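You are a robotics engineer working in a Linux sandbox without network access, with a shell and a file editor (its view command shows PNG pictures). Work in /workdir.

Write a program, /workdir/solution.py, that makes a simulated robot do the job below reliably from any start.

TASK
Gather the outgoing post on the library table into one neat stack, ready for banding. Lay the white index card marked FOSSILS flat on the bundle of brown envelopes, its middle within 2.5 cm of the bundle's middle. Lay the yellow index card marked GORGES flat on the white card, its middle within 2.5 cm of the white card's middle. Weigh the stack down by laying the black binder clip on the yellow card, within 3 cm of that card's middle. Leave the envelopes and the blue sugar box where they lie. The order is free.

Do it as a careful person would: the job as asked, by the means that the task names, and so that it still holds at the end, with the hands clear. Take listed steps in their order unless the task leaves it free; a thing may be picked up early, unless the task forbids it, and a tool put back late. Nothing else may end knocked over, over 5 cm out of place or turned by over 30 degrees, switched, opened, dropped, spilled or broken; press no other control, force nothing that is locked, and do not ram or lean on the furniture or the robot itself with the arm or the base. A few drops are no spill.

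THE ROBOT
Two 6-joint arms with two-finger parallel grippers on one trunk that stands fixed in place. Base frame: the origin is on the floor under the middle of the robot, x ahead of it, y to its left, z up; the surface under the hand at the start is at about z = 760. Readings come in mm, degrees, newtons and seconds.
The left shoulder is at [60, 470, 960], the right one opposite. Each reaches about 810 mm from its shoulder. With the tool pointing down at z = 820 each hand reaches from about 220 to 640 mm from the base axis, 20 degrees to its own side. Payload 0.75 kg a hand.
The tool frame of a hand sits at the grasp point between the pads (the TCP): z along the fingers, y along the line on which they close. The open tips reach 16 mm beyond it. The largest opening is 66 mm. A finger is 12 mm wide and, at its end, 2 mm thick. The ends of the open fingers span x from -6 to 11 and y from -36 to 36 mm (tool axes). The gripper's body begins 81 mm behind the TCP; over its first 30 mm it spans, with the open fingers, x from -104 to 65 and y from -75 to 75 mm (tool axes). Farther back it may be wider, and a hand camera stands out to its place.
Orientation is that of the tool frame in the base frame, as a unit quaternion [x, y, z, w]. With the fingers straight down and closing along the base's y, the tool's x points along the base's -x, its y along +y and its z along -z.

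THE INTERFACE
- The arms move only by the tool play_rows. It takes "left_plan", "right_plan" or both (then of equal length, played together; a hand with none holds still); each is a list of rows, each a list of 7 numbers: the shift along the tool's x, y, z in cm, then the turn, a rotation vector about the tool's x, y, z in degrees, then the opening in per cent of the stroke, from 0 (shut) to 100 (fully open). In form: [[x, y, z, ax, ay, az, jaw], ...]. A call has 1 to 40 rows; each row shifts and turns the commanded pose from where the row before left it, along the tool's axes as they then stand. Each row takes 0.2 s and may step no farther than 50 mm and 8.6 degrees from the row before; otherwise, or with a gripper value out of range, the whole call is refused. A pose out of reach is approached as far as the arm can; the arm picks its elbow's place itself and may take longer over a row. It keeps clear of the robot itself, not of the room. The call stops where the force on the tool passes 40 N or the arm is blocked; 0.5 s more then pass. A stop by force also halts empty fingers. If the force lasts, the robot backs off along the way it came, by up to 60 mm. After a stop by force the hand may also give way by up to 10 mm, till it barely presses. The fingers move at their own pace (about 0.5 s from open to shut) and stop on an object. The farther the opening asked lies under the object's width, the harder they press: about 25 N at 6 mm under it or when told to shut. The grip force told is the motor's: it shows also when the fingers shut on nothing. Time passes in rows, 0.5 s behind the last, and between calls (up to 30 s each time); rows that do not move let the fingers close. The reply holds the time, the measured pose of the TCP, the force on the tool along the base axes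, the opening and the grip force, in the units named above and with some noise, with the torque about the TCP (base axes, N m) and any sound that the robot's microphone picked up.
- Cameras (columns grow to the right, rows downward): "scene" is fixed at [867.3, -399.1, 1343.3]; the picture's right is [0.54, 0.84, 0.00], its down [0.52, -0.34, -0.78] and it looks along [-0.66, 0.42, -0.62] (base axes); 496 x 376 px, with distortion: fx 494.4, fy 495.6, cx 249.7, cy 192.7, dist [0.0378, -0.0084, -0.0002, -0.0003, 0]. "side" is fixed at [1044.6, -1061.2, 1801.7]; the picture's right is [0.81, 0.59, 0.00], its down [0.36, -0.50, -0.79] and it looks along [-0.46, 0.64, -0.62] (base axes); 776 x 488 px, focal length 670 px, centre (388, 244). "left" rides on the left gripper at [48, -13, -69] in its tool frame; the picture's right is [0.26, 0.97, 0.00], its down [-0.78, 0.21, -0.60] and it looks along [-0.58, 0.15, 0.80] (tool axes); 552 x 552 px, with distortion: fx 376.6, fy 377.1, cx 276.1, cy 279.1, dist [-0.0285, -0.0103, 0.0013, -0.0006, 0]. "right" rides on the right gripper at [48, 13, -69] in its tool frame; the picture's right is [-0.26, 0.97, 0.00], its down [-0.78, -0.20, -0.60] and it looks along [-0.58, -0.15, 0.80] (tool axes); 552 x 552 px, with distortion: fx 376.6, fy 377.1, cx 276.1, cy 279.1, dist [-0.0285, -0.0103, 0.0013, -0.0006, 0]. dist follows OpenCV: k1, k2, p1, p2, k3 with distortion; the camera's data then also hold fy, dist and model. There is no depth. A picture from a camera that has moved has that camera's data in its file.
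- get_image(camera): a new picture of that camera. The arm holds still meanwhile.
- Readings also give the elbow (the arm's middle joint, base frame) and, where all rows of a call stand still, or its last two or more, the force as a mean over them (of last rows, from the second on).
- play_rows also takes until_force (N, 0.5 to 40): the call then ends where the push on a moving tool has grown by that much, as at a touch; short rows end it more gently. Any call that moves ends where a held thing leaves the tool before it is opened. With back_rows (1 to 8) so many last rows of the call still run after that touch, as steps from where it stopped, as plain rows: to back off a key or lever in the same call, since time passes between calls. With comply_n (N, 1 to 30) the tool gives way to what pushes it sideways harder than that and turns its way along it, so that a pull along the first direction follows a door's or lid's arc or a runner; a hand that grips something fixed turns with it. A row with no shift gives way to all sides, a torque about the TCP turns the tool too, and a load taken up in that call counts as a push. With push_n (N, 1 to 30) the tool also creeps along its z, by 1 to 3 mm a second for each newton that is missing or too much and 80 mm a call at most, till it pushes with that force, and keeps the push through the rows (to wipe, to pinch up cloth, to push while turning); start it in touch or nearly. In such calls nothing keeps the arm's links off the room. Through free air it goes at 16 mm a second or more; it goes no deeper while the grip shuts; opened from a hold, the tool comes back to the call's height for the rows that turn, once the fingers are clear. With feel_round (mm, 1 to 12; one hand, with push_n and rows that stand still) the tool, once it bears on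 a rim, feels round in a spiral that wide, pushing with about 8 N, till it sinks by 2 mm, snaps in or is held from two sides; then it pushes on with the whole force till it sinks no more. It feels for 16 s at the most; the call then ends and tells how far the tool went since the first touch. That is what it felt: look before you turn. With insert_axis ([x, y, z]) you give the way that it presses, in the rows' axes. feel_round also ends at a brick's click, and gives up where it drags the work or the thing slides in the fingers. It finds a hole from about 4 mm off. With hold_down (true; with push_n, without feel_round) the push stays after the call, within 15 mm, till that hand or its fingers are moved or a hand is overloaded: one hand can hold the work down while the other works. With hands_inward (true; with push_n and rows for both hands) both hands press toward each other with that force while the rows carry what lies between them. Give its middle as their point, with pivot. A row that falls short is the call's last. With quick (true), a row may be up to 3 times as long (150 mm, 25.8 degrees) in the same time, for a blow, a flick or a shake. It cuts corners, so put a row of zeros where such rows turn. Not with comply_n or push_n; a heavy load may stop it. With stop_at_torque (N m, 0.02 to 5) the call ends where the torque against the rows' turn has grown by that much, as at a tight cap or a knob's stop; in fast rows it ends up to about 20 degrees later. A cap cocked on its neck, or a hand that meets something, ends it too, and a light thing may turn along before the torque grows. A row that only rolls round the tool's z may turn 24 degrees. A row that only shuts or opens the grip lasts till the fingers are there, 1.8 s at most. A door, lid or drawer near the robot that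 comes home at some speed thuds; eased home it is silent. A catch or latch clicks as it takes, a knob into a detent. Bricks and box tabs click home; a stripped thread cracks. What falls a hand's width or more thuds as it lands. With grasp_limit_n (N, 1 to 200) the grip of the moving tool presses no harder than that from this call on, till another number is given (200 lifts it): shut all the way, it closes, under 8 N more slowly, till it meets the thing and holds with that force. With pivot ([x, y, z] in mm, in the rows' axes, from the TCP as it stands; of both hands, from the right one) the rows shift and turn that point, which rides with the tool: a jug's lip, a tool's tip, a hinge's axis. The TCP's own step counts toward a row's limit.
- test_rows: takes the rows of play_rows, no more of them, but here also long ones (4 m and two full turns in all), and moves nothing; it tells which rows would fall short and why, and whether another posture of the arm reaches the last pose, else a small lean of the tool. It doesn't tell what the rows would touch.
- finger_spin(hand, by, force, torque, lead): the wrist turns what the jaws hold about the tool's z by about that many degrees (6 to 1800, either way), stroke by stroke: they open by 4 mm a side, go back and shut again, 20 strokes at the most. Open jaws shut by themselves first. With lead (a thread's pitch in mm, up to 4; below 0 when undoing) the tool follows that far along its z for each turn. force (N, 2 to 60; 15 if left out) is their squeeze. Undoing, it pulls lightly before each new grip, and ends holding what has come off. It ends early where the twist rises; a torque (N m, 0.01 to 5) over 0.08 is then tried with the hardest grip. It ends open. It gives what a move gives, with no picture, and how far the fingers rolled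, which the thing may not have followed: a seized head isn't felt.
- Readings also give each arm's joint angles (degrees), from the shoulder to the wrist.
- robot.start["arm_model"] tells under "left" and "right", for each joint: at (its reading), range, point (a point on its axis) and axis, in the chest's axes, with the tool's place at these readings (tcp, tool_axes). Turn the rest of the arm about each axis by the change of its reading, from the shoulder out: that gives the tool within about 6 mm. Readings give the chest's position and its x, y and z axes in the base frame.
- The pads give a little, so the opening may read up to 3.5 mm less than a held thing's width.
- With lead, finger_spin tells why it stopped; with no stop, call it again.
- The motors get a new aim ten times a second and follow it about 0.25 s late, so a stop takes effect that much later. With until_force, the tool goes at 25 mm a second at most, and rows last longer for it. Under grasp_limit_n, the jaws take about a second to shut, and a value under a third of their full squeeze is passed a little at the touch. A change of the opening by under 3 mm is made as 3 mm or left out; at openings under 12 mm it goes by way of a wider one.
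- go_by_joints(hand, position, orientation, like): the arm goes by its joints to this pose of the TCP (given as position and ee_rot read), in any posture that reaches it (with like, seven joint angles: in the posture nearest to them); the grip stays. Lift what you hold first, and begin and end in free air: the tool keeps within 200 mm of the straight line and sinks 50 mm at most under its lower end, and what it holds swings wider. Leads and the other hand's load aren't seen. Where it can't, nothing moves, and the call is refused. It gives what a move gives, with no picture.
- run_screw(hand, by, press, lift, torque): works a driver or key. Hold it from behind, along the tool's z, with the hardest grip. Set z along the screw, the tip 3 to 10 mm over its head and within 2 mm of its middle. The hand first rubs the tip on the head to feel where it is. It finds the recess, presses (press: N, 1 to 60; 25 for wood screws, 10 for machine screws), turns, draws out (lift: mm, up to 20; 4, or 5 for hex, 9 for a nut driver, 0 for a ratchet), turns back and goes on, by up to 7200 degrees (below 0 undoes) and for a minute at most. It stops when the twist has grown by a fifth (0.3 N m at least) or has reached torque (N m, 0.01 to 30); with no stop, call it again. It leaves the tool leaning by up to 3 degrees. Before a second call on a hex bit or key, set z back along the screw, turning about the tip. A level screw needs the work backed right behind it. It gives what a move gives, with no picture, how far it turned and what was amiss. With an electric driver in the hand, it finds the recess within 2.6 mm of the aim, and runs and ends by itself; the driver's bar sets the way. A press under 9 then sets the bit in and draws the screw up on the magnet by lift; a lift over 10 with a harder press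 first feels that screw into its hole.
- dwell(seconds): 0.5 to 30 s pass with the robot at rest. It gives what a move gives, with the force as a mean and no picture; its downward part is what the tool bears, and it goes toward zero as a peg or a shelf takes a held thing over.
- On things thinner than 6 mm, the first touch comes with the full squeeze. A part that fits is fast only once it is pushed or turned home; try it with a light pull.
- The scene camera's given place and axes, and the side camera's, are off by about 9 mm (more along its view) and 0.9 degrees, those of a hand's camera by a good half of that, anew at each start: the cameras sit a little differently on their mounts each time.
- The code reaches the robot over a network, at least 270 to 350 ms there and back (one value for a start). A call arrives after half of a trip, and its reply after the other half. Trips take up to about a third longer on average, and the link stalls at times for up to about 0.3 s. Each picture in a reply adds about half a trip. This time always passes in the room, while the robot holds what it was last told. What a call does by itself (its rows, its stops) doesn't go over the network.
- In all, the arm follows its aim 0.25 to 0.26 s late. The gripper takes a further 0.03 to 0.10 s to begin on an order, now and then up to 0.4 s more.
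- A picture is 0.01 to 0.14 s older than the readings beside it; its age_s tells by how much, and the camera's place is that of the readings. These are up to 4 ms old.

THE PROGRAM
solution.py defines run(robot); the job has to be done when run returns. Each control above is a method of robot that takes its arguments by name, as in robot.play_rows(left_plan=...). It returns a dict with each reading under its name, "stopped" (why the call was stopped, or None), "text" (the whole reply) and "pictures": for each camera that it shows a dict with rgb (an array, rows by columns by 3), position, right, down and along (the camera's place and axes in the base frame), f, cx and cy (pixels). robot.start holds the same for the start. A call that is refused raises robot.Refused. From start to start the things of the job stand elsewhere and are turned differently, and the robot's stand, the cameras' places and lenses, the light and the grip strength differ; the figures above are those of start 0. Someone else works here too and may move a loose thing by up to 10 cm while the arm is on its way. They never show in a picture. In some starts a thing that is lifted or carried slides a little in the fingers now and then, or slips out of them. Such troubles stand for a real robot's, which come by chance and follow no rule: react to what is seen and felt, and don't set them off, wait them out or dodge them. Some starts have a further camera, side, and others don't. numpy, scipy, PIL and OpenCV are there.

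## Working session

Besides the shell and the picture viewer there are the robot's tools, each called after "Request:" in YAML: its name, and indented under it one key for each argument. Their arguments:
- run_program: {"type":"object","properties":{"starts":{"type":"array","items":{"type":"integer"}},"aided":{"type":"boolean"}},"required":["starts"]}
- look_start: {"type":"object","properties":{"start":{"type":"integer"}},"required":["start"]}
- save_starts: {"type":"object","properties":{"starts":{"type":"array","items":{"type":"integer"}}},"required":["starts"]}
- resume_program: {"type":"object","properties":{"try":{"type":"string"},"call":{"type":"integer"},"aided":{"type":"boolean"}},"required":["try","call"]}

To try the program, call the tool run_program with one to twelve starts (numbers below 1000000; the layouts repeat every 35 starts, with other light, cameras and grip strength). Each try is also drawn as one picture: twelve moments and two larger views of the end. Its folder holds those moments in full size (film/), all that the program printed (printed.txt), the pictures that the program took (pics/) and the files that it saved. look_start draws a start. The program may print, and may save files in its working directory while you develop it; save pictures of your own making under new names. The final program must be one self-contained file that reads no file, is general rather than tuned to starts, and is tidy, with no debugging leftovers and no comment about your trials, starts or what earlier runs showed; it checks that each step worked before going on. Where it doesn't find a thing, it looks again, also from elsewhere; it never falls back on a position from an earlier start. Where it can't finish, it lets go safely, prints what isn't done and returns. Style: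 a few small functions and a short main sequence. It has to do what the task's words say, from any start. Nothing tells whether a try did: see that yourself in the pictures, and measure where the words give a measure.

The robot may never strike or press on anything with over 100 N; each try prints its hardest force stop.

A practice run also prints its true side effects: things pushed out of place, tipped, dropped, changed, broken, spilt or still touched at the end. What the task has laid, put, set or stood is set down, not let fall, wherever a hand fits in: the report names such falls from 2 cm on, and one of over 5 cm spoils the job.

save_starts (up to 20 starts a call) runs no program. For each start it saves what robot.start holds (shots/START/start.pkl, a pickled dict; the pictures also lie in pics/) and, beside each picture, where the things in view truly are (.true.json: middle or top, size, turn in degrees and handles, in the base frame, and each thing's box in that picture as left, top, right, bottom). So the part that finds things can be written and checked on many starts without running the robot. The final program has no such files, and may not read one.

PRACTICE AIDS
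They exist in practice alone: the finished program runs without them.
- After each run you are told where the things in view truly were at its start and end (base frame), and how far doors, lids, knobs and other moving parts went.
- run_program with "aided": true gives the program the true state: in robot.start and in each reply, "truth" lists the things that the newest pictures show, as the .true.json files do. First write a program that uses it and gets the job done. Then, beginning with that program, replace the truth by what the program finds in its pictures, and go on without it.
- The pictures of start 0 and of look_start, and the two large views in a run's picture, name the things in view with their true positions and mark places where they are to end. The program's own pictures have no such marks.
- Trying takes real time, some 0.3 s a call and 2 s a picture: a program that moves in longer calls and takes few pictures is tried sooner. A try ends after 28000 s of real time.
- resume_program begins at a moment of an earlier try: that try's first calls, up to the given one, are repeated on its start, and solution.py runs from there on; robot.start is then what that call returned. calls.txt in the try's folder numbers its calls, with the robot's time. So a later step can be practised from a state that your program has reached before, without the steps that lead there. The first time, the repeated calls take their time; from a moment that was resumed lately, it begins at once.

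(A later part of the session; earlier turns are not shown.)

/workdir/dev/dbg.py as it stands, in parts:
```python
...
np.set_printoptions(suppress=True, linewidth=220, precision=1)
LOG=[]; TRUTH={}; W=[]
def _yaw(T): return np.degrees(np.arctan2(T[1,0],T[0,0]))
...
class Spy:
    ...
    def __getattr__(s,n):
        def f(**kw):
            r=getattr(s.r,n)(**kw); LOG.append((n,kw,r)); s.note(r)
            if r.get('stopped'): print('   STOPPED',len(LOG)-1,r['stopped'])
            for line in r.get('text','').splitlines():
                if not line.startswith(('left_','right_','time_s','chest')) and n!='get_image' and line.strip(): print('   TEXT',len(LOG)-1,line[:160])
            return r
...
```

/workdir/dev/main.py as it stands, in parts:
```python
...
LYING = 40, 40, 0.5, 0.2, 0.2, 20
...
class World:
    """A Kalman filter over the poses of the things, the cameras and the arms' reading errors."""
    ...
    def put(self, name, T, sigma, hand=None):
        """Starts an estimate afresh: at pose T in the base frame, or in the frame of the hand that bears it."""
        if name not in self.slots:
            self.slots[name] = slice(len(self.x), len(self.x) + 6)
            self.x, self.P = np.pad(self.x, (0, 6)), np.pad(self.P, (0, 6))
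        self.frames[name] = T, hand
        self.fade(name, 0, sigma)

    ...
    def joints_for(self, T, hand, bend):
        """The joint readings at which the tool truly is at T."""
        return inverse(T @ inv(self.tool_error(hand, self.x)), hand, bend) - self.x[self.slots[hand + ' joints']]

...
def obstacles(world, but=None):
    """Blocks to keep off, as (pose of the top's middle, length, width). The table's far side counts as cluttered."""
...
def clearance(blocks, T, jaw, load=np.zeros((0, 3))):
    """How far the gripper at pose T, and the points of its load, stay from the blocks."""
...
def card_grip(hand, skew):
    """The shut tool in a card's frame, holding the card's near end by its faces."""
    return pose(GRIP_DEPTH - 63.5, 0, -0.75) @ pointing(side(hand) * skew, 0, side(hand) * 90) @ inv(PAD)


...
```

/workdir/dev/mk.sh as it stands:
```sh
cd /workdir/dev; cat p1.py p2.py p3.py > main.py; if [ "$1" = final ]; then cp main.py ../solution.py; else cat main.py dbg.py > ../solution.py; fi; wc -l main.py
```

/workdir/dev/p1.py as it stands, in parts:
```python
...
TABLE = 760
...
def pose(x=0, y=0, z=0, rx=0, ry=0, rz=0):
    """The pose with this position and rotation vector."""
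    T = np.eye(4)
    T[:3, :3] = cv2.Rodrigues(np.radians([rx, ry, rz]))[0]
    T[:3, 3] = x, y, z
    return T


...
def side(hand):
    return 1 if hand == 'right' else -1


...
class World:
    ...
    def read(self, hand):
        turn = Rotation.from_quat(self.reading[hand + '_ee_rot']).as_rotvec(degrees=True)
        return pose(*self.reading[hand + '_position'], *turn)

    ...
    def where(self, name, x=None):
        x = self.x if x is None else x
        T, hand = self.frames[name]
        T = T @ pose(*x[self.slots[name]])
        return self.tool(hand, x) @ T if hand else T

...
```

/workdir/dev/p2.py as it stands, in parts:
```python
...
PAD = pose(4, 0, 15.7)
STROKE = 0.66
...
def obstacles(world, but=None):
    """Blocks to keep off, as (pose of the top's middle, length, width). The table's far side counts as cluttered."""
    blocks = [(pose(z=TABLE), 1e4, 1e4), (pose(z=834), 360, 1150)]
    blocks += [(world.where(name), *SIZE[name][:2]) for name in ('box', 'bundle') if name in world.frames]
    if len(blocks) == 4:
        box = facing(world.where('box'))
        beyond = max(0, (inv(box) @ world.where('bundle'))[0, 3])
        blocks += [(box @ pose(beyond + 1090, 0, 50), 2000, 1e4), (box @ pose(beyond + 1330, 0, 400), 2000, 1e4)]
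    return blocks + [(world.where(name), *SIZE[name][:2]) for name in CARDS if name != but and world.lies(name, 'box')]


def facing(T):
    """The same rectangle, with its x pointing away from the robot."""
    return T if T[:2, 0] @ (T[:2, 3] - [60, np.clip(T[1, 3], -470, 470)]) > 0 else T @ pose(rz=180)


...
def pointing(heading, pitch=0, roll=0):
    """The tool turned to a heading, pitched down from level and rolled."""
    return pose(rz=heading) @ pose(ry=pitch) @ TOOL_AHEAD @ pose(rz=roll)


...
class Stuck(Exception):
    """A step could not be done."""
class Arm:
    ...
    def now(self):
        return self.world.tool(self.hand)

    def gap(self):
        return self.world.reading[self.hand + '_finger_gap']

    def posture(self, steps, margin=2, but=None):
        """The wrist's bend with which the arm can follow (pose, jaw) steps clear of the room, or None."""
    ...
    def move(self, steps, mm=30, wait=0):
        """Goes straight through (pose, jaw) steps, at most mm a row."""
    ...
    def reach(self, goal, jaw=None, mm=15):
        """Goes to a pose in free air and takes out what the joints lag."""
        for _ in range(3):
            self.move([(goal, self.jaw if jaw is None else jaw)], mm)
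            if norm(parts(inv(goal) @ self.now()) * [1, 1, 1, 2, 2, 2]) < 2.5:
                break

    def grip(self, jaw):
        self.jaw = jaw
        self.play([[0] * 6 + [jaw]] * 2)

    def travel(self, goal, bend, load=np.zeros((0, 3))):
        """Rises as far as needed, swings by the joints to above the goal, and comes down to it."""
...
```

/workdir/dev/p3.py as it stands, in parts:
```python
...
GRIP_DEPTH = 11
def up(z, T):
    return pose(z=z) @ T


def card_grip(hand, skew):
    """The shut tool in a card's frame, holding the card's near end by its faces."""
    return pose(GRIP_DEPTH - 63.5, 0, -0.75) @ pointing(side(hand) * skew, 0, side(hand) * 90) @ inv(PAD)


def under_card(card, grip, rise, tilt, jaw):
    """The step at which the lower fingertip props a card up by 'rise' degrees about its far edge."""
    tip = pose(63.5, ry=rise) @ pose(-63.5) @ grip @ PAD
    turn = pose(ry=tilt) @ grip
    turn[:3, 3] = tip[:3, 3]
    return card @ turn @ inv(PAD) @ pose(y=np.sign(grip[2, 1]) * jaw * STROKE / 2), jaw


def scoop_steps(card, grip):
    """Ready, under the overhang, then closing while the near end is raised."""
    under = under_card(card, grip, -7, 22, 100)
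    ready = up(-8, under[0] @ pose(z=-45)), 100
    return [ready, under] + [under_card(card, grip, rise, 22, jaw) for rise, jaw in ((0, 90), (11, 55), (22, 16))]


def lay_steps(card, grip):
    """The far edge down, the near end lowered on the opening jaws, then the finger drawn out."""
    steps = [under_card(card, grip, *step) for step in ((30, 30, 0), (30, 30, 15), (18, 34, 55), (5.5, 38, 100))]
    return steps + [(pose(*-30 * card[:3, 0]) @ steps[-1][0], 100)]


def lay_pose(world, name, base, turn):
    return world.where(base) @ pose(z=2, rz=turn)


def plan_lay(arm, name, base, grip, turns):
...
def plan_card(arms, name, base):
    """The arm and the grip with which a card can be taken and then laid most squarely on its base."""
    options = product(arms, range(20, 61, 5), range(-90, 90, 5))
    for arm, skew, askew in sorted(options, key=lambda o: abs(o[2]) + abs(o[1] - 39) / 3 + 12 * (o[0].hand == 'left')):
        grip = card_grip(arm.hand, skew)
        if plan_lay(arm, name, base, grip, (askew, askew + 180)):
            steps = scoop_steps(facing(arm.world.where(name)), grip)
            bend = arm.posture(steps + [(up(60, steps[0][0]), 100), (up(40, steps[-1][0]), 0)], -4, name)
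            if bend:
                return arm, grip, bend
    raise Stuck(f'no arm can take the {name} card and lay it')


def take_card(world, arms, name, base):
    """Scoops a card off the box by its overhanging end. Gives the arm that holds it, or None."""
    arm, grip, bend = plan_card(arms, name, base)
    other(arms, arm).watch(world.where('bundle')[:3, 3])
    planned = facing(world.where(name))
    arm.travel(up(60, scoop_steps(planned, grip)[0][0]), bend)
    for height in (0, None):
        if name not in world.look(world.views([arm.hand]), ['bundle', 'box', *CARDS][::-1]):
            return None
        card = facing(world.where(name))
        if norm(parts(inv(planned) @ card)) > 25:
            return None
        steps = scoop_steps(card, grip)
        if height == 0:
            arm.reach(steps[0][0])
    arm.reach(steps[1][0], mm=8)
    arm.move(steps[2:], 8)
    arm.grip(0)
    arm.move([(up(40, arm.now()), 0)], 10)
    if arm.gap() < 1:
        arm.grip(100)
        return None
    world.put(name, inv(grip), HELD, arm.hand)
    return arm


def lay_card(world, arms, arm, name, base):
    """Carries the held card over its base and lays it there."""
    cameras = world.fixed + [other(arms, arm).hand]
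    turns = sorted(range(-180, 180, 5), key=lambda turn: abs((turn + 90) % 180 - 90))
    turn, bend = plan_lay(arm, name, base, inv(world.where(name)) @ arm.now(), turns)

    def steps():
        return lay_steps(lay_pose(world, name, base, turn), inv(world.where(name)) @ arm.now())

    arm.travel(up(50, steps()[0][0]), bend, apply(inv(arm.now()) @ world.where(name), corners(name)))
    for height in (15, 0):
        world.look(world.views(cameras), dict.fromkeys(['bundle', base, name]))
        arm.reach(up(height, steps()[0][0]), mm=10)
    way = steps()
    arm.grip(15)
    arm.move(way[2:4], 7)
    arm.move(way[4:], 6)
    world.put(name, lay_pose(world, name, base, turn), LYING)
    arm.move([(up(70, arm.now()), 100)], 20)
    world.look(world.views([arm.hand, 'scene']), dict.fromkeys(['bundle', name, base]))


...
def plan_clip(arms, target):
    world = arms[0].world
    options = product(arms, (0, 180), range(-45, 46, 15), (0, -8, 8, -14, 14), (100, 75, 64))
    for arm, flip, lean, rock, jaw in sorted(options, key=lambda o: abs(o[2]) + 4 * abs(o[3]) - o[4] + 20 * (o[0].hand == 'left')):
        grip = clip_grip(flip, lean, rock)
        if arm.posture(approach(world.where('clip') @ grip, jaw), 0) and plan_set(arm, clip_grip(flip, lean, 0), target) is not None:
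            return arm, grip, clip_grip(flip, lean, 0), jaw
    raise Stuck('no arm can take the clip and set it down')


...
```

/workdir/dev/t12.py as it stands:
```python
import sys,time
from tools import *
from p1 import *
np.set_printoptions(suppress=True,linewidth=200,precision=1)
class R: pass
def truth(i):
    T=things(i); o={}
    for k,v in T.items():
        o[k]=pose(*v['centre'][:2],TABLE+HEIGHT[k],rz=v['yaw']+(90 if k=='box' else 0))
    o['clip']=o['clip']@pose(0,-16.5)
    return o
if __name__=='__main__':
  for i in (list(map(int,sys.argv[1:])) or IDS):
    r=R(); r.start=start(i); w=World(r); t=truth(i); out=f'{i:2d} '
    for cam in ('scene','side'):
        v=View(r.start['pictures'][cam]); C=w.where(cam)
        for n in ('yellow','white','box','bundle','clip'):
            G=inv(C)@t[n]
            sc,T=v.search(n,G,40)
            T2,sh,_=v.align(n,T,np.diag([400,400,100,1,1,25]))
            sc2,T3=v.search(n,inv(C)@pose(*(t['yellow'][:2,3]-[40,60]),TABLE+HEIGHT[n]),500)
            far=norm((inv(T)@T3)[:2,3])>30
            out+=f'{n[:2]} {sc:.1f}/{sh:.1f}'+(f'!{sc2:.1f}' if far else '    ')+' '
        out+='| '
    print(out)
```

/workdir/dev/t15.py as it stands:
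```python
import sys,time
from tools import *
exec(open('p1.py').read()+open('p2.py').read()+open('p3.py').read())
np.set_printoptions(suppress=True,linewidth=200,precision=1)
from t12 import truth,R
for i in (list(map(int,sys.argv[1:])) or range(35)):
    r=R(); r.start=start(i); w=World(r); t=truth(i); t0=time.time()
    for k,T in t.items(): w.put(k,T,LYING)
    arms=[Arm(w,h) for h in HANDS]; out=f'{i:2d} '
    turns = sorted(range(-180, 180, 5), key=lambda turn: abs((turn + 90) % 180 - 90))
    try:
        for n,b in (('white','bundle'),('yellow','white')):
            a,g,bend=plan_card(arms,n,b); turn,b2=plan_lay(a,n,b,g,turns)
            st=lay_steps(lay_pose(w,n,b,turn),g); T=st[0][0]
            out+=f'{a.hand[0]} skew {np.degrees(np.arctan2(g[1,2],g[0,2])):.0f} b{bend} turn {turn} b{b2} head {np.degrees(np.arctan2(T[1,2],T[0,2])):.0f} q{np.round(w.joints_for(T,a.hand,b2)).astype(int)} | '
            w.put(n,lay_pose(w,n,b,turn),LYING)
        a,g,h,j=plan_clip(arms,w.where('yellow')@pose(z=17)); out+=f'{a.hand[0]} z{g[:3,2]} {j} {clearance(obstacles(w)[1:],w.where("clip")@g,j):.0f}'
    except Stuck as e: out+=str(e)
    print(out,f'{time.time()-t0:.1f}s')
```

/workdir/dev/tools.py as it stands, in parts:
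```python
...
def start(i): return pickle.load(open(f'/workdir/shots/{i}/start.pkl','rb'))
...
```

```bash
cd /workdir/dev; grep -v "joints allow" ../runs/009_start1/printed.txt | head -62 | cut -c1-200
```

```text
      TRUE index card [470 155 815] 0 tilt 0
      TRUE bundle of envelopes [ 422 -175  767] -14 tilt 0
      TRUE index card [470  65 815] 0 tilt 0
      TRUE binder clip [346  29 768] -139 tilt 0
      TRUE sugar box [483 120 787] -90 tilt 0
  look#0 si.ye9 sc.ye9 ri.ye0 le.ye0 | ye(470,75,816;0) | dTCP
  look#0 sc.wh8 ri.wh0 le.wh6 si.wh7 | wh(467,159,816;0) | dTCP l[-1.5  7.9 -3.7]
  look#0 si.bu9 sc.bu9 ri.bu9 le.bu0 | bu(420,-175,774;-14) | dTCP r[-2.9  9.5  2.3] l[ 1.2 -2.  -0.6]
  look#0 sc.bo6 ri.bo0 le.bo0 si.bo0 | bo(478,118,814;0) | dTCP
  travel#1 left [ 299.8  400.8 1077.4] err[-0.2  0.8 -2.6  0.2  0.4  0.1] q[-17 -25 122  43  88 -99]
  travel#2 right [385.6 115.6 896.1] err[ 0.1 -1.2 -5.  -0.3  0.5 -0. ] q[ 67  45  79  70 -31  49]
  look#3 ri.ye8 ri.wh5 ri.bo0 ri.bu0 | ye(473,64,816;0) wh(472,154,816;0) bo(483,118,814;1) bu(426,-176,774;-14) | dTCP r[ 5.7 -8.1 -5.4] l[ 2.   1.8 -0.4]
  reach#5 right [388.7 117.6 841.4] err[-0.7  1.6  0.2  0.3 -0.1 -0. ] q[ 67  52  76  61 -32  61]
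  look#6 ri.ye8 ri.wh5 ri.bo0 ri.bu0 | ye(473,64,816;0) wh(472,154,816;0) bo(483,118,814;1) bu(426,-176,774;-14) | dTCP
  reach#7 right [421.6 141.9 834.5] err[-1.8  0.2 -0.9 -0.5 -0.2  0.1] q[ 65  59  63  69 -27  50]
      TRUE index card [476 156 837] -1 tilt 21
      TRUE index card [478 156 840] -1 tilt 21
  grip#9 right 0 gap 1.2 at [417.5 142.5 863.2]
      TRUE index card [477 154 875] -2 tilt 21
      TRUE index card [ 435 -177  936] -15 tilt 28
      TRUE index card [ 436 -176  862] -15 tilt 28
  travel#12 right [ 378.3 -176.3  891.6] err[0.4 0.6 3.3 0.4 0.  0. ] q[ 52  12 139  41 -40  92]
      TRUE index card [ 436 -176  861] -15 tilt 28
  look#15 sc.bu7 sc.wh9 si.bu8 si.wh8 le.bu5 le.wh0 | bu(421,-171,774;-14) wh(436,-172,862;-15) | dTCP r[-1.6  3.8  1.8] l[-1.5 -5.6  3. ]
      TRUE index card [ 431 -178  822] -14 tilt 30
  reach#16 right [ 372.3 -175.   855.5] err[ 0.5  0.2  0.  -0.2  0.1 -0.2] q[ 52  19 139  34 -45 101]
      TRUE index card [ 431 -178  821] -14 tilt 30
  look#19 sc.bu9 sc.wh9 si.bu7 si.wh8 le.bu8 le.wh0 | bu(422,-174,773;-14) wh(431,-175,823;-14) | dTCP r[ 1.  -1.6  0.7] l[-0.1  2.8  1. ]
      TRUE index card [ 431 -178  807] -14 tilt 30
  reach#20 right [ 372.8 -176.8  841.1] err[ 0.2  0.1  0.5  0.4 -0.5 -0.1] q[ 52  23 139  32 -48 104]
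      TRUE index card [ 430 -177  803] -15 tilt 28
  grip#21 right 15 gap 10.2 at [ 373.  -176.   841.5]
      TRUE index card [ 430 -181  775] -10 tilt 0
  look#26 ri.bu7 ri.wh8 sc.bu9 sc.wh9 | bu(424,-174,773;-14) wh(431,-179,776;-10) | dTCP
  travel#27 right [391.1  22.1 896.7] err[ 0.9 -1.9 -3.3 -0.3  0.7 -0.3] q[ 60  32 105  35 -31  84]
  look#28 ri.ye8 ri.wh0 ri.bo0 ri.bu0 | ye(470,66,816;0) wh(431,-180,776;-10) bo(479,120,814;1) bu(424,-175,773;-14) | dTCP r[ 0.9  0.4 -2.2]
  reach#29 right [389.7  23.9 840.2] err[-0.5  0.4  0.1 -0.2 -0.3  0.2] q[ 60  40 104  30 -38  90]
  look#30 ri.ye9 ri.wh0 ri.bo0 ri.bu0 | ye(470,66,816;0) wh(431,-180,776;-10) bo(479,120,814;1) bu(424,-175,773;-14) | dTCP
  reach#32 right [423.2  51.9 833.6] err[ 1.3 -0.8 -1.5 -0.3  0.2 -0.4] q[ 58  46  92  31 -33  87]
      TRUE index card [478  65 838] 0 tilt 22
      TRUE index card [482  62 843] 0 tilt 21
  grip#34 right 0 gap 1.2 at [420.1  50.5 865. ]
      TRUE index card [482  62 883] 0 tilt 21
      TRUE index card [ 442 -182  937] -9 tilt 29
      TRUE index card [ 442 -182  863] -9 tilt 29
  travel#37 right [ 383.6 -184.6  893.6] err[-0.4  0.5  3.3  0.3 -0.1 -0. ] q[ 44  12 142  16 -40 106]
      TRUE index card [ 442 -182  862] -9 tilt 28
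  look#40 sc.bu7 sc.wh0 sc.ye8 si.bu8 si.wh9 si.ye8 le.bu7 le.wh0 le.ye0 | bu(424,-174,773;-14) wh(431,-179,776;-10) ye(444,-180,862;-8) | dTCP
      TRUE index card [ 438 -184  824] -10 tilt 30
  reach#41 right [ 380.7 -184.5  856.7] err[-0.3 -1.1 -1.8 -0.2 -0.  -0. ] q[ 45  19 142  17 -46 108]
  look#44 sc.bu8 sc.wh0 sc.ye9 si.bu7 si.wh5 si.ye8 le.bu7 le.wh0 le.ye0 | bu(423,-174,772;-14) wh(431,-180,776;-10) ye(440,-182,824;-10) | dTCP
      TRUE index card [ 438 -182  810] -10 tilt 30
  reach#45 right [ 380.7 -182.8  844.1] err[ 0.3  0.8  0.4  0.2  0.2 -0.1] q[ 45  22 141  16 -48 109]
      TRUE index card [ 438 -180  806] -11 tilt 28
  grip#46 right 15 gap 10.2 at [ 379.6 -181.2  843.7]
      TRUE index card [ 439 -182  778] -10 tilt 0
  look#51 ri.bu7 ri.ye8 ri.wh0 sc.bu9 sc.ye9 sc.wh2 | bu(423,-174,772;-14) ye(441,-180,779;-10) wh(431,-180,776;-10) | dTCP
  look#55 sc.bo6 si.bo5 ri.bo0 le.bo0 | bo(481,121,814;-1) | dTCP
  look#55 si.cl8 sc.cl9 ri.cl0 le.cl6 | cl(335,41,777;42) | dTCP
  travel#56 right [332.2  43.5 850.8] err[ 0.1 -0.9 -4.8 -0.4 -0.1 -0.3] q[ 61  56  39   1  86 -67]
  look#57 ri.bu0 ri.bo0 ri.cl7 | bu(424,-174,772;-14) bo(480,122,814;-1) cl(336,42,777;41) | dTCP r[-2.9  1.5 -0.4]
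  reach#58 right [332.6  44.7 810.4] err[-0.5 -0.  -0.2  0.1 -0.1  0.4] q[ 60  58  42   1  80 -66]
```

View /workdir/runs/009_start1/film.png

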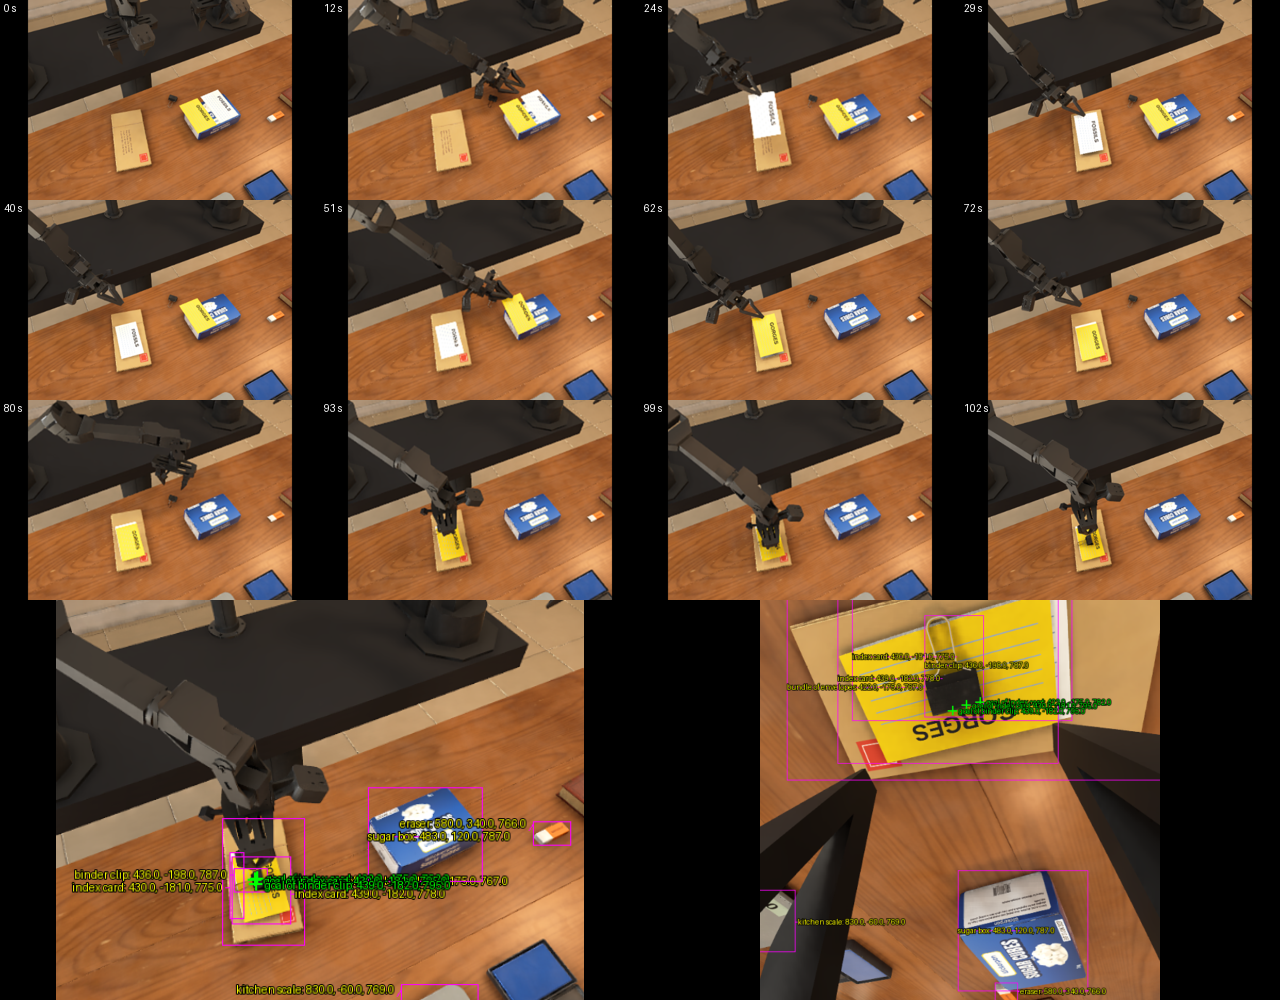

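```bash
cd /workdir/dev; python3 - <<'E'
s=open('p3.py').read()
a=s.index("def scoop_steps"); b=s.index("def lay_steps")
s=s[:a]+'''def scoop_steps(card, grip, tilt):
    """A place to look from, ready, under the overhang, then closing while the near end is raised."""
    under = under_card(card, grip, -9, tilt, 100)[0]
    ready = card @ pose(-22, -15 * grip[1, 2], 10) @ inv(card) @ under
    closing = [under_card(card, grip, *step) for step in ((0, tilt, 90), (11, tilt / 2 + 11, 55), (22, 22, 16))]
    return [(up(50, ready @ pose(z=-25)), 100), (ready, 100), (under, 100)] + closing


'''+s[b:]
s=s.replace("return world.where(base) @ pose(z=2, rz=turn)","return world.where(base) @ pose(z=2, rz=turn) @ pose(-7)")
a=s.index("        if plan_lay(arm, name, base, grip, (askew"); b=s.index("    raise Stuck(f'no arm can take the {name}")
s=s[:a]+'''        for tilt in (24, 36) if plan_lay(arm, name, base, grip, (askew, askew + 180)) else ():
            steps = scoop_steps(facing(arm.world.where(name)), grip, tilt)
            bend = arm.posture(steps + [(up(40, steps[-1][0]), 0)], -3, name)
            if bend:
                return arm, grip, tilt, bend
'''+s[b:]
s=s.replace("arm, grip, bend = plan_card","arm, grip, tilt, bend = plan_card")
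s=s.replace("arm.travel(up(60, scoop_steps(planned, grip)[0][0]), bend)","arm.travel(scoop_steps(planned, grip, tilt)[0][0], bend)")
s=s.replace("steps = scoop_steps(card, grip)\n","steps = scoop_steps(card, grip, tilt)\n").replace("arm.reach(steps[0][0])\n","arm.reach(steps[1][0])\n")
s=s.replace("arm.reach(steps[1][0], mm=8)\n    arm.move(steps[2:], 8)","arm.reach(steps[2][0], mm=8)\n    arm.move(steps[3:], 8)")
s=s.replace("if arm.gap() < 1:","if arm.gap() < 0.3:")
s=s.replace("""    options = product(arms, (0, 180), range(-45, 46, 15), (0, -8, 8, -14, 14), (100, 75, 64))
    for arm, flip, lean, rock, jaw in sorted(options, key=lambda o: abs(o[2]) + 4 * abs(o[3]) - o[4] + 20 * (o[0].hand == 'left')):""","""    options = product(arms, (0, 180), range(-45, 46, 15), (0, -8, 8, -14, 14), (100, 75, 64), (7, 2))
    for arm, flip, lean, rock, jaw, margin in sorted(options, key=lambda o: abs(o[2]) + 4 * abs(o[3]) - o[4] + 20 * (o[0].hand == 'left') - 12 * o[5]):""")
s=s.replace("@ grip, jaw), 0) and","@ grip, jaw), margin) and")
open('p3.py','w').write(s)
s=open('p2.py').read()
s=s.replace("(pose(z=TABLE), 1e4, 1e4)","(pose(z=TABLE - 7), 1e4, 1e4)")
open('p2.py','w').write(s)
s=open('t15.py').read()
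s=s.replace("a,g,bend=","a,g,tilt,bend=").replace("b{bend}","t{tilt} b{bend}")
open('t15.py','w').write(s)
s=open('dbg.py').read()
s=s.replace("('left_','right_',","('left_','right_','left joints','right joints',")
open('dbg.py','w').write(s)
E
sh mk.sh; export OMP_NUM_THREADS=1 OPENBLAS_NUM_THREADS=1; python3 t15.py | cut -d'|' -f1,3
```

```text
697 main.py
 0 r skew 35 t24 b-1 turn -180 b-1 head -49 q[ 67  48  82 125 -92  65] | r z[ 0.  0. -1.] 100 24 0.0s
 1 r skew 35 t24 b-1 turn 0 b-1 head 25 q[ 57  24 140  38 -53  98] | r z[ 0.  0. -1.] 100 37 0.0s
 2 r skew 35 t24 b-1 turn 30 b-1 head 61 q[ 43  23 144 -20 -53 113] | r z[ 0.  0. -1.] 100 15 0.4s
 3 r skew 35 t24 b-1 turn -155 b-1 head -39 q[ 65  56  65 118 -89  52] | r z[ 0.   0.3 -1. ] 75 8 0.3s
 4 l skew -30 t24 b-1 turn -180 b1 head -79 q[ 63  46  85 134  21 -37] | r z[ 0.1  0.  -1. ] 100 11 0.2s
 5 l skew -60 t24 b-1 turn -180 b-1 head -55 q[ 70  51  85  26 -34  98] | r z[ 0.  0. -1.] 100 44 0.3s
 6 r skew 35 t24 b-1 turn 0 b-1 head 106 q[   5   32  120 -111  -74  138] | r z[ 0.  0. -1.] 100 24 0.0s
 7 l skew -40 t24 b-1 turn 0 b1 head -109 q[ 49  52  75  88  53 -10] | r z[ 0.  0. -1.] 100 15 0.2s
 8 l skew -55 t24 b-1 turn 0 b-1 head -75 q[ 63  44 100 -19 -38 127] | r z[ 0.  0. -1.] 100 33 0.4s
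 9 r skew 35 t24 b-1 turn 0 b-1 head 24 q[ -71   41   98 -110  -75  151] | r z[ 0.  0. -1.] 100 125 0.0s
10 r skew 35 t24 b-1 turn -180 b-1 head 57 q[ 37  22 147 -22 -56 113] | r z[ 0.  -0.3 -1. ] 100 25 0.0s
11 r skew 35 t24 b-1 turn -180 b-1 head 94 q[ 19  28 129 -86 -62 133] | r z[ 0.  0. -1.] 100 18 0.0s
12 l skew -25 t24 b-1 turn 170 b-1 head -71 q[ 63  35 109 -16 -27 114] | r z[-0. -0. -1.] 75 8 0.3s
13 r skew 35 t24 b-1 turn -155 b-1 head 72 q[ 22  21 151 -53 -61 115] | r z[ 0.2  0.  -1. ] 64 5 0.7s
14 r skew 35 t24 b-1 turn 0 b-1 head 44 q[ 26  24 141 -21 -51 114] | r z[ 0.   0.3 -1. ] 100 13 0.0s
15 r skew 35 t24 b-1 turn 0 b-1 head 1 q[ 64  33 116  80 -56  75] | r z[-0. -0. -1.] 100 12 0.0s
16 r skew 35 t24 b-1 turn -180 b-1 head 10 q[ 66  27 130  67 -55  86] | r z[ 0.   0.3 -1. ] 100 55 0.0s
17 r skew 35 t24 b-1 turn 20 b-1 head -40 q[ 70  58  62 121 -94  53] | l z[-0.  -0.5 -0.9] 100 29 0.3s
18 r skew 35 t24 b-1 turn -160 b-1 head 71 q[ 41  24 142 -35 -54 117] | r z[ 0.  0. -1.] 100 19 0.2s
19 r skew 35 t24 b-1 turn -120 b-1 head 63 q[ 41  22 146 -25 -55 114] | r z[ 0.  0. -1.] 100 23 0.8s
20 r skew 35 t24 b-1 turn -180 b-1 head 40 q[ 45  23 144   6 -53 107] | r z[ 0.  0. -1.] 100 20 0.0s
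21 r skew 35 t24 b-1 turn 0 b-1 head 94 q[ 25  25 136 -78 -60 128] | l z[-0.1  0.3 -1. ] 64 10 0.2s
22 r skew 30 t36 b-1 turn -15 b-1 head 86 q[ 14  34 112 -90 -59 144] | r z[ 0.  0. -1.] 100 24 0.1s
23 r skew 35 t24 b-1 turn -125 b-1 head 80 q[ 21  21 151 -63 -62 116] | r z[ 0.  -0.3 -1. ] 100 18 0.7s
24 r skew 35 t24 b-1 turn -180 b-1 head 76 q[ 30  22 147 -50 -59 117] | r z[ 0.  0. -1.] 100 18 0.0s
25 no arm can take the white card and lay it 1.3s
26 r skew 35 t24 b-1 turn 0 b-1 head -0 q[ 54  32 119  70 -52  78] | r z[ 0.  0. -1.] 100 29 0.0s
27 r skew 35 t24 b-1 turn -180 b-1 head 122 q[  14   36  110 -118  -80  141] | r z[ 0.  0. -1.] 100 18 0.0s
28 r skew 20 t24 b-1 turn -30 b-1 head 127 q[  14   35  108 -125  -81  136] | r z[ 0.   0.3 -1. ] 100 19 0.4s
29 r skew 35 t24 b-1 turn 0 b-1 head 32 q[ 51  23 144  22 -54 103] | r z[ 0.  0. -1.] 100 23 0.0s
30 r skew 35 t24 b-1 turn -180 b-1 head 30 q[ 47  22 146  19 -55 104] | r z[ 0.  0. -1.] 100 50 0.0s
31 r skew 35 t24 b-1 turn 20 b-1 head 76 q[ 37  23 143 -44 -56 119] | r z[ 0.  0. -1.] 100 18 0.2s
32 r skew 25 t24 b-1 turn 0 b1 head 166 q[ 28  61  53  41 115 -34] | r z[ 0.1  0.  -1. ] 100 33 0.1s
33 r skew 35 t24 b-1 turn 0 b-1 head 54 q[ 23  23 143 -36 -54 117] | r z[ 0.  0. -1.] 100 37 0.0s
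34 r skew 35 t24 b-1 turn -180 b-1 head -2 q[ 56  30 124  72 -54  81] | r z[ 0.1 -0.3 -1. ] 75 28 0.1s
```

```bash
cd /workdir/dev; cat > t16.py <<'E'
import sys,time
from tools import *
exec(open('main.py').read())
np.set_printoptions(suppress=True,linewidth=200,precision=0)
from t12 import truth,R
i=int(sys.argv[1]); r=R(); r.start=start(i); w=World(r); t=truth(i)
for k,T in t.items(): w.put(k,T,LYING)
B=obstacles(w,'white')
for skew in (30,35,40,45,50):
  for tilt in (24,36,44):
    st=scoop_steps(facing(w.where('white')),card_grip('right',skew),tilt)
    print(skew,tilt,*[f'{n}{np.array([clearance([B[k]],T,j) for T,j in st])}' for n,k in (('plat',1),('box',2),('yel',6))],w.joints_for(st[2][0],'right',-1))
E
python3 t16.py 25
```

```text
30 24 plat[ 13.9 -25.9  -3.9  -6.8  -9.4  -4.9] box[67.4 27.   5.   6.5 19.7 40.3] yel[59.9 30.9  7.6 16.1 25.7 32.7] [ 77.9  46.8  90.3  70.3 -45.2  59.3]
30 36 plat[34.  -8.3  1.1  6.6  1.  -4.9] box[69.1 27.3  5.3  6.9 19.7 40.3] yel[62.1 28.7  6.4 17.7 27.8 32.7] [ 74.8  43.6  89.3  81.7 -33.5  52.6]
30 44 plat[47.9  5.4 13.6 22.2  8.3 -4.9] box[69.9 27.6  5.6  7.2 19.7 40.3] yel[63.4 27.3  6.6 18.9 29.1 32.7] [ 72.5  42.2  87.8  94.3 -26.4  42.9]
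35 24 plat[ 13.8 -21.9   0.1  -2.7  -5.3  -3.2] box[65.9 26.6  4.6  6.1 19.4 38.2] yel[57.5 23.2 -1.8  9.5 18.9 26.6] [ 76.3  45.7  93.9  59.7 -43.1  68. ]
35 36 plat[32.1 -8.8  4.6  6.5  0.4 -3.2] box[67.5 27.   5.   6.5 19.4 38.2] yel[59.7 21.2 -3.7 11.5 20.4 26.6] [ 73.3  42.6  92.9  67.9 -30.5  64.9]
35 44 plat[44.8  5.6 14.2 22.2  8.7 -3.2] box[68.3 27.3  5.3  6.8 19.3 38.2] yel[60.9 19.6 -2.7 12.6 21.4 26.6] [ 71.   41.4  91.5  77.5 -22.3  58.5]
40 24 plat[ 14.1 -17.    5.    2.1  -0.5   1.1] box[64.3 26.2  4.2  5.8 19.2 30.6] yel[55.3 14.6 -5.6  2.3 13.4 22.3] [ 74.4  45.1  96.9  48.5 -42.1  77. ]
40 36 plat[31.6 -6.4  8.9  7.9  1.5  1.1] box[65.8 26.6  4.6  6.2 19.1 30.6] yel[57.3 12.7 -5.6  4.3 15.  22.3] [ 71.6  42.1  96.   52.2 -29.2  78.8]
40 44 plat[42.4  5.4 16.  22.3  8.3  1.1] box[66.6 27.   5.   6.6 19.  30.6] yel[58.5 11.3 -5.6  5.2 16.1 22.3] [ 69.4  40.9  94.6  56.2 -20.4  78.4]
45 24 plat[ 14.  -11.4  10.6   7.7   5.1   6.7] box[62.6 25.9  3.9  5.4 17.  23.9] yel[ 52.7   8.1 -12.8  -1.4   9.   18.1] [ 72.4  44.8  99.3  36.9 -42.1  85.9]
45 36 plat[31.6 -8.1 13.9 11.1  5.1  6.7] box[64.  23.5  3.2  5.9 17.5 23.9] yel[ 55.    7.1 -11.9  -1.5   9.6  18.1] [ 69.7  42.1  98.3  36.2 -29.6  92.8]
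45 44 plat[41.4  6.2 19.2 22.4  9.2  6.7] box[64.7 21.1  1.5  6.3 17.9 23.9] yel[ 56.1   6.6 -11.2  -1.6  10.   18.1] [ 67.7  41.   97.   33.9 -21.2  98.9]
50 24 plat[13.8 -5.1 13.1 14.  11.5 13.1] box[60.8 20.1 -1.8  3.5 10.2 18. ] yel[ 50.1   1.4 -15.5  -4.6   4.7  13.8] [ 70.3  44.8 101.1  25.5 -43.   94.4]
50 36 plat[31.6 -2.5 19.5 16.  10.6 13.1] box[62.1 17.3 -3.8  2.9  9.9 18. ] yel[ 52.6  -0.5 -15.5  -5.    4.2  13.8] [ 67.7  42.4 100.1  21.3 -31.6 105.3]
50 44 plat[41.4  5.5 23.7 23.8 12.3 13.1] box[62.8 15.1 -5.3  2.1  9.7 18. ] yel[ 53.8  -1.6 -15.5  -5.    3.9  13.8] [ 65.8  41.4  98.8  15.2 -24.3 115.7]
```

```bash
cd /workdir/dev; python3 - <<'E'
s=open('p3.py').read()
a=s.index("def card_grip"); b=s.index("def take_card")
s=s[:a]+'''def card_grip(hand, skew, aside):
    """The shut tool in a card's frame, holding the card's near end by its faces."""
    flip = side(hand)
    return pose(GRIP_DEPTH - 63.5, flip * aside, -0.75) @ pointing(flip * skew, 0, flip * 90) @ inv(PAD)


def under_card(card, grip, rise, tilt, jaw, bank=0):
    """The step at which the lower fingertip props a card up by 'rise' degrees about its far edge."""
    flip = np.sign(grip[2, 1])
    tip = pose(63.5, ry=rise) @ pose(-63.5) @ grip @ PAD
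    turn = pose(ry=tilt) @ pose(rx=-flip * bank) @ grip
    turn[:3, 3] = tip[:3, 3]
    return card @ turn @ inv(PAD) @ pose(y=flip * jaw * STROKE / 2), jaw


def scoop_steps(card, grip, tilt):
    """A place to look from, ready, under the overhang, then closing while the near end is raised."""
    bank = max(0, 30 * abs(grip[1, 2]) - 12)
    under = under_card(card, grip, -9, tilt, 100, bank)[0]
    ready = card @ pose(-22, -15 * grip[1, 2], 10) @ inv(card) @ under
    closing = (0, tilt, 90, bank), (11, tilt / 2 + 11, 55, bank / 2), (22, 22, 16)
    return [(up(50, ready @ pose(z=-25)), 100), (ready, 100), (under, 100)] + [under_card(card, grip, *c) for c in closing]


def lay_steps(card, grip, tilt):
    """The far edge down, the near end lowered on the opening jaws, then the finger drawn out."""
    lowering = (tilt, tilt, 0), (tilt, tilt, 15), (0.6 * tilt, tilt + 5, 55), (5.5, tilt + 10, 100)
    steps = [under_card(card, grip, *step) for step in lowering]
    out = pose(*-18 * card[:3, 0]) @ steps[-1][0]
    return steps + [(out, 100), (up(30, out @ pose(z=-40)), 100)]


def lay_pose(world, name, base, turn):
    return world.where(base) @ pose(z=2, rz=turn) @ pose(-7)


def plan_lay(arm, name, base, grip, turns):
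    for turn, tilt in product(turns, (30, 45)):
        steps = lay_steps(lay_pose(arm.world, name, base, turn), grip, tilt)
        bend = arm.posture(steps + [(up(50, steps[0][0]), 0)], 2, name)
        if bend:
            return turn, tilt, bend
    return None


def plan_card(arms, name, base):
    """The arm and the grip with which a card can be taken and then laid most squarely on its base."""
    options = product(arms, range(20, 56, 5), (0, 14), range(-90, 90, 5))
    for arm, skew, aside, askew in sorted(
            options, key=lambda o: 15 * (o[0].hand == 'left') + abs(o[1] - 34) / 3 + o[2] / 5 + abs(o[3])):
        grip = card_grip(arm.hand, skew, aside)
        for tilt in (24, 34, 44) if plan_lay(arm, name, base, grip, (askew, askew + 180)) else ():
            steps = scoop_steps(facing(arm.world.where(name)), grip, tilt)
            bend = arm.posture(steps + [(up(40, steps[-1][0]), 0)], -2, name)
            if bend:
                return arm, grip, tilt, bend
    raise Stuck(f'no arm can take the {name} card and lay it')


'''+s[b:]
s=s.replace("turn, bend = plan_lay","turn, tilt, bend = plan_lay").replace("inv(world.where(name)) @ arm.now())\n\n","inv(world.where(name)) @ arm.now(), tilt)\n\n")
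s=s.replace("""    arm.move(way[4:], 6)
""","""    arm.move(way[4:5], 6)
""").replace("arm.move([(up(70, arm.now()), 100)], 20)","arm.move([way[5], (up(40, way[5][0]), 100)], 15)")
open('p3.py','w').write(s)
s=open('t15.py').read()
s=s.replace("turn,b2=","turn,t2,b2=").replace("turn),g);","turn),g,t2);").replace("b{b2}","t{t2} b{b2}").replace(" t{tilt}"," {(g@PAD)[1,3]:.0f} t{tilt}")
open('t15.py','w').write(s)
E
sh mk.sh; export OMP_NUM_THREADS=1 OPENBLAS_NUM_THREADS=1; python3 t15.py | cut -d'|' -f1,2 | sed 's/q\[[^]]*\] *$//'
```

```text
703 main.py
 0 r skew 35 0 t24 b-1 turn -180 t30 b-1 head -49 q[ 67  48  82 125 -92  65] | r skew 35 0 t24 b-1 turn 0 t30 b-1 head -49 
 1 r skew 35 0 t24 b-1 turn 0 t30 b-1 head 25 q[ 57  24 140  38 -53  98] | r skew 35 0 t24 b-1 turn 0 t30 b-1 head 25 
 2 r skew 35 0 t24 b-1 turn 0 t45 b-1 head 37 q[ 60  14 134  44 -28  93] | r skew 35 0 t24 b-1 turn 5 t45 b-1 head 42 
 3 r skew 35 0 t24 b-1 turn -180 t45 b1 head -58 q[  59   61   43  -48  103 -123] | r skew 40 0 t24 b-1 turn 0 t45 b1 head -53 
 4 r skew 30 0 t24 b-1 turn 0 t45 b1 head 174 q[ 28  50  64  28 111 -30] | r skew 30 0 t24 b-1 turn 0 t45 b1 head 174 
 5 r skew 40 0 t24 b-1 turn -180 t30 b-1 head 52 q[ 44  24 147  -9 -58 112] | r skew 35 0 t24 b-1 turn 0 t30 b-1 head 47 
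 6 r skew 35 0 t24 b-1 turn -180 t45 b1 head -68 q[  61   44   76  -40   99 -103] | r skew 35 0 t24 b-1 turn -180 t30 b-1 head 106 
 7 l skew -35 0 t24 b-1 turn 0 t30 b1 head -104 q[ 50  49  80  92  47 -14] | r skew 20 14 t24 b-1 turn -5 t45 b-1 head -43 
 8 l skew -25 0 t24 b-1 turn 0 t45 b-1 head -49 q[ 71  38  84 118 -19   8] | r skew 20 14 t24 b-1 turn 170 t45 b1 head -179 
 9 r skew 35 0 t24 b-1 turn 0 t30 b-1 head 24 q[ -71   41   98 -110  -75  151] | r skew 35 0 t24 b-1 turn 0 t30 b-1 head 24 
10 r skew 35 0 t24 b-1 turn -180 t30 b-1 head 57 q[ 37  22 147 -22 -56 113] | r skew 35 0 t24 b-1 turn 0 t30 b-1 head 57 
11 r skew 35 0 t24 b-1 turn -180 t30 b-1 head 94 q[ 19  28 129 -86 -62 133] | r skew 35 0 t24 b-1 turn 0 t30 b-1 head 94 
12 l skew -35 0 t24 b-1 turn -180 t30 b-1 head -72 q[ 64  36 109 -14 -31 117] | r skew 20 0 t24 b-1 turn -180 t45 b1 head 174 
13 r skew 35 0 t24 b-1 turn -175 t45 b-1 head 58 q[ 38   5 150 -31 -32 135] | r skew 45 0 t24 b-1 turn 0 t45 b-1 head 68 
14 r skew 35 0 t24 b-1 turn 0 t30 b-1 head 44 q[ 26  24 141 -21 -51 114] | r skew 35 0 t24 b-1 turn 0 t30 b-1 head 44 
15 r skew 35 0 t24 b-1 turn 0 t30 b-1 head 1 q[ 64  33 116  80 -56  75] | r skew 35 0 t24 b-1 turn 0 t30 b-1 head 1 
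16 r skew 35 0 t24 b-1 turn -180 t30 b-1 head 10 q[ 66  27 130  67 -55  86] | r skew 35 0 t24 b-1 turn 0 t30 b-1 head 10 
17 r skew 35 0 t24 b-1 turn 0 t45 b1 head -54 q[  65   57   51  -47  101 -118] | r skew 35 0 t24 b-1 turn 0 t45 b1 head -54 
18 r skew 40 0 t24 b-1 turn -180 t45 b-1 head 62 q[ 49  14 138 -22 -30 135] | r skew 45 0 t24 b-1 turn 0 t45 b-1 head 67 
19 r skew 25 14 t34 b-1 turn -180 t45 b-1 head -3 q[ 72  25 109 113 -54  54] | r skew 20 14 t34 b-1 turn 0 t45 b-1 head -9 
20 r skew 35 0 t24 b-1 turn -180 t30 b-1 head 40 q[ 45  23 144   6 -53 107] | r skew 35 0 t24 b-1 turn 0 t30 b-1 head 40 
21 r skew 35 0 t24 b-1 turn 0 t30 b-1 head 94 q[ 25  25 136 -78 -60 128] | r skew 35 0 t24 b-1 turn 0 t30 b-1 head 94 
22 r skew 40 0 t24 b-1 turn -170 t45 b1 head -53 q[  58   61   45  -52   99 -122] | r skew 45 0 t24 b-1 turn 0 t45 b-1 head -48 
23 r skew 20 14 t24 b-1 turn 0 t45 b1 head -167 q[ 36  48  65  18 112 -48] | r skew 20 14 t24 b-1 turn 0 t45 b1 head -167 
24 r skew 35 0 t24 b-1 turn -180 t30 b-1 head 76 q[ 30  22 147 -50 -59 117] | r skew 35 0 t24 b-1 turn 0 t30 b-1 head 76 
25 r skew 45 0 t34 b-1 turn 170 t30 b-1 head 98 q[ 12  29 133 -93 -69 131] | r skew 40 0 t44 b-1 turn 0 t30 b-1 head 93 
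26 r skew 35 0 t24 b-1 turn 0 t30 b-1 head -0 q[ 54  32 119  70 -52  78] | r skew 35 0 t24 b-1 turn 0 t30 b-1 head -0 
27 r skew 35 0 t24 b-1 turn -180 t30 b-1 head 122 q[  14   36  110 -118  -80  141] | r skew 35 0 t24 b-1 turn 0 t30 b-1 head 122 
28 r skew 35 14 t24 b-1 turn 0 t45 b1 head 179 q[ 30  46  73  27 109 -31] | r skew 20 14 t24 b-1 turn 0 t45 b1 head 161 
29 r skew 35 0 t24 b-1 turn 0 t30 b-1 head 32 q[ 51  23 144  22 -54 103] | r skew 35 0 t24 b-1 turn 0 t30 b-1 head 32 
30 r skew 35 0 t24 b-1 turn -180 t30 b-1 head 30 q[ 47  22 146  19 -55 104] | r skew 35 0 t24 b-1 turn 0 t30 b-1 head 30 
31 r skew 40 0 t24 b-1 turn 0 t45 b-1 head 67 q[ 46  13 140 -33 -33 140] | r skew 50 0 t24 b-1 turn 0 t45 b-1 head 76 
32 r skew 25 0 t24 b-1 turn 0 t45 b1 head 171 q[ 33  51  60  32 108 -27] | r skew 25 0 t24 b-1 turn 0 t45 b1 head 171 
33 r skew 35 0 t24 b-1 turn 0 t30 b-1 head 54 q[ 23  23 143 -36 -54 117] | r skew 35 0 t24 b-1 turn 0 t30 b-1 head 54 
34 r skew 35 0 t24 b-1 turn -180 t30 b-1 head -2 q[ 56  30 124  72 -54  81] | r skew 35 0 t24 b-1 turn 0 t30 b-1 head -2 
```

```bash
cd /workdir/dev; python3 - <<'E'
s=open('dbg.py').read()
s=s.replace("LOG=[]; TRUTH","""import builtins
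DBG=open('dbg.txt','w')
def dprint(*a): builtins.print(*a,file=DBG,flush=True)
LOG=[]; TRUTH""").replace(" print("," dprint(")
open('dbg.py','w').write(s)
E
sh mk.sh
```

```text
703 main.py
```

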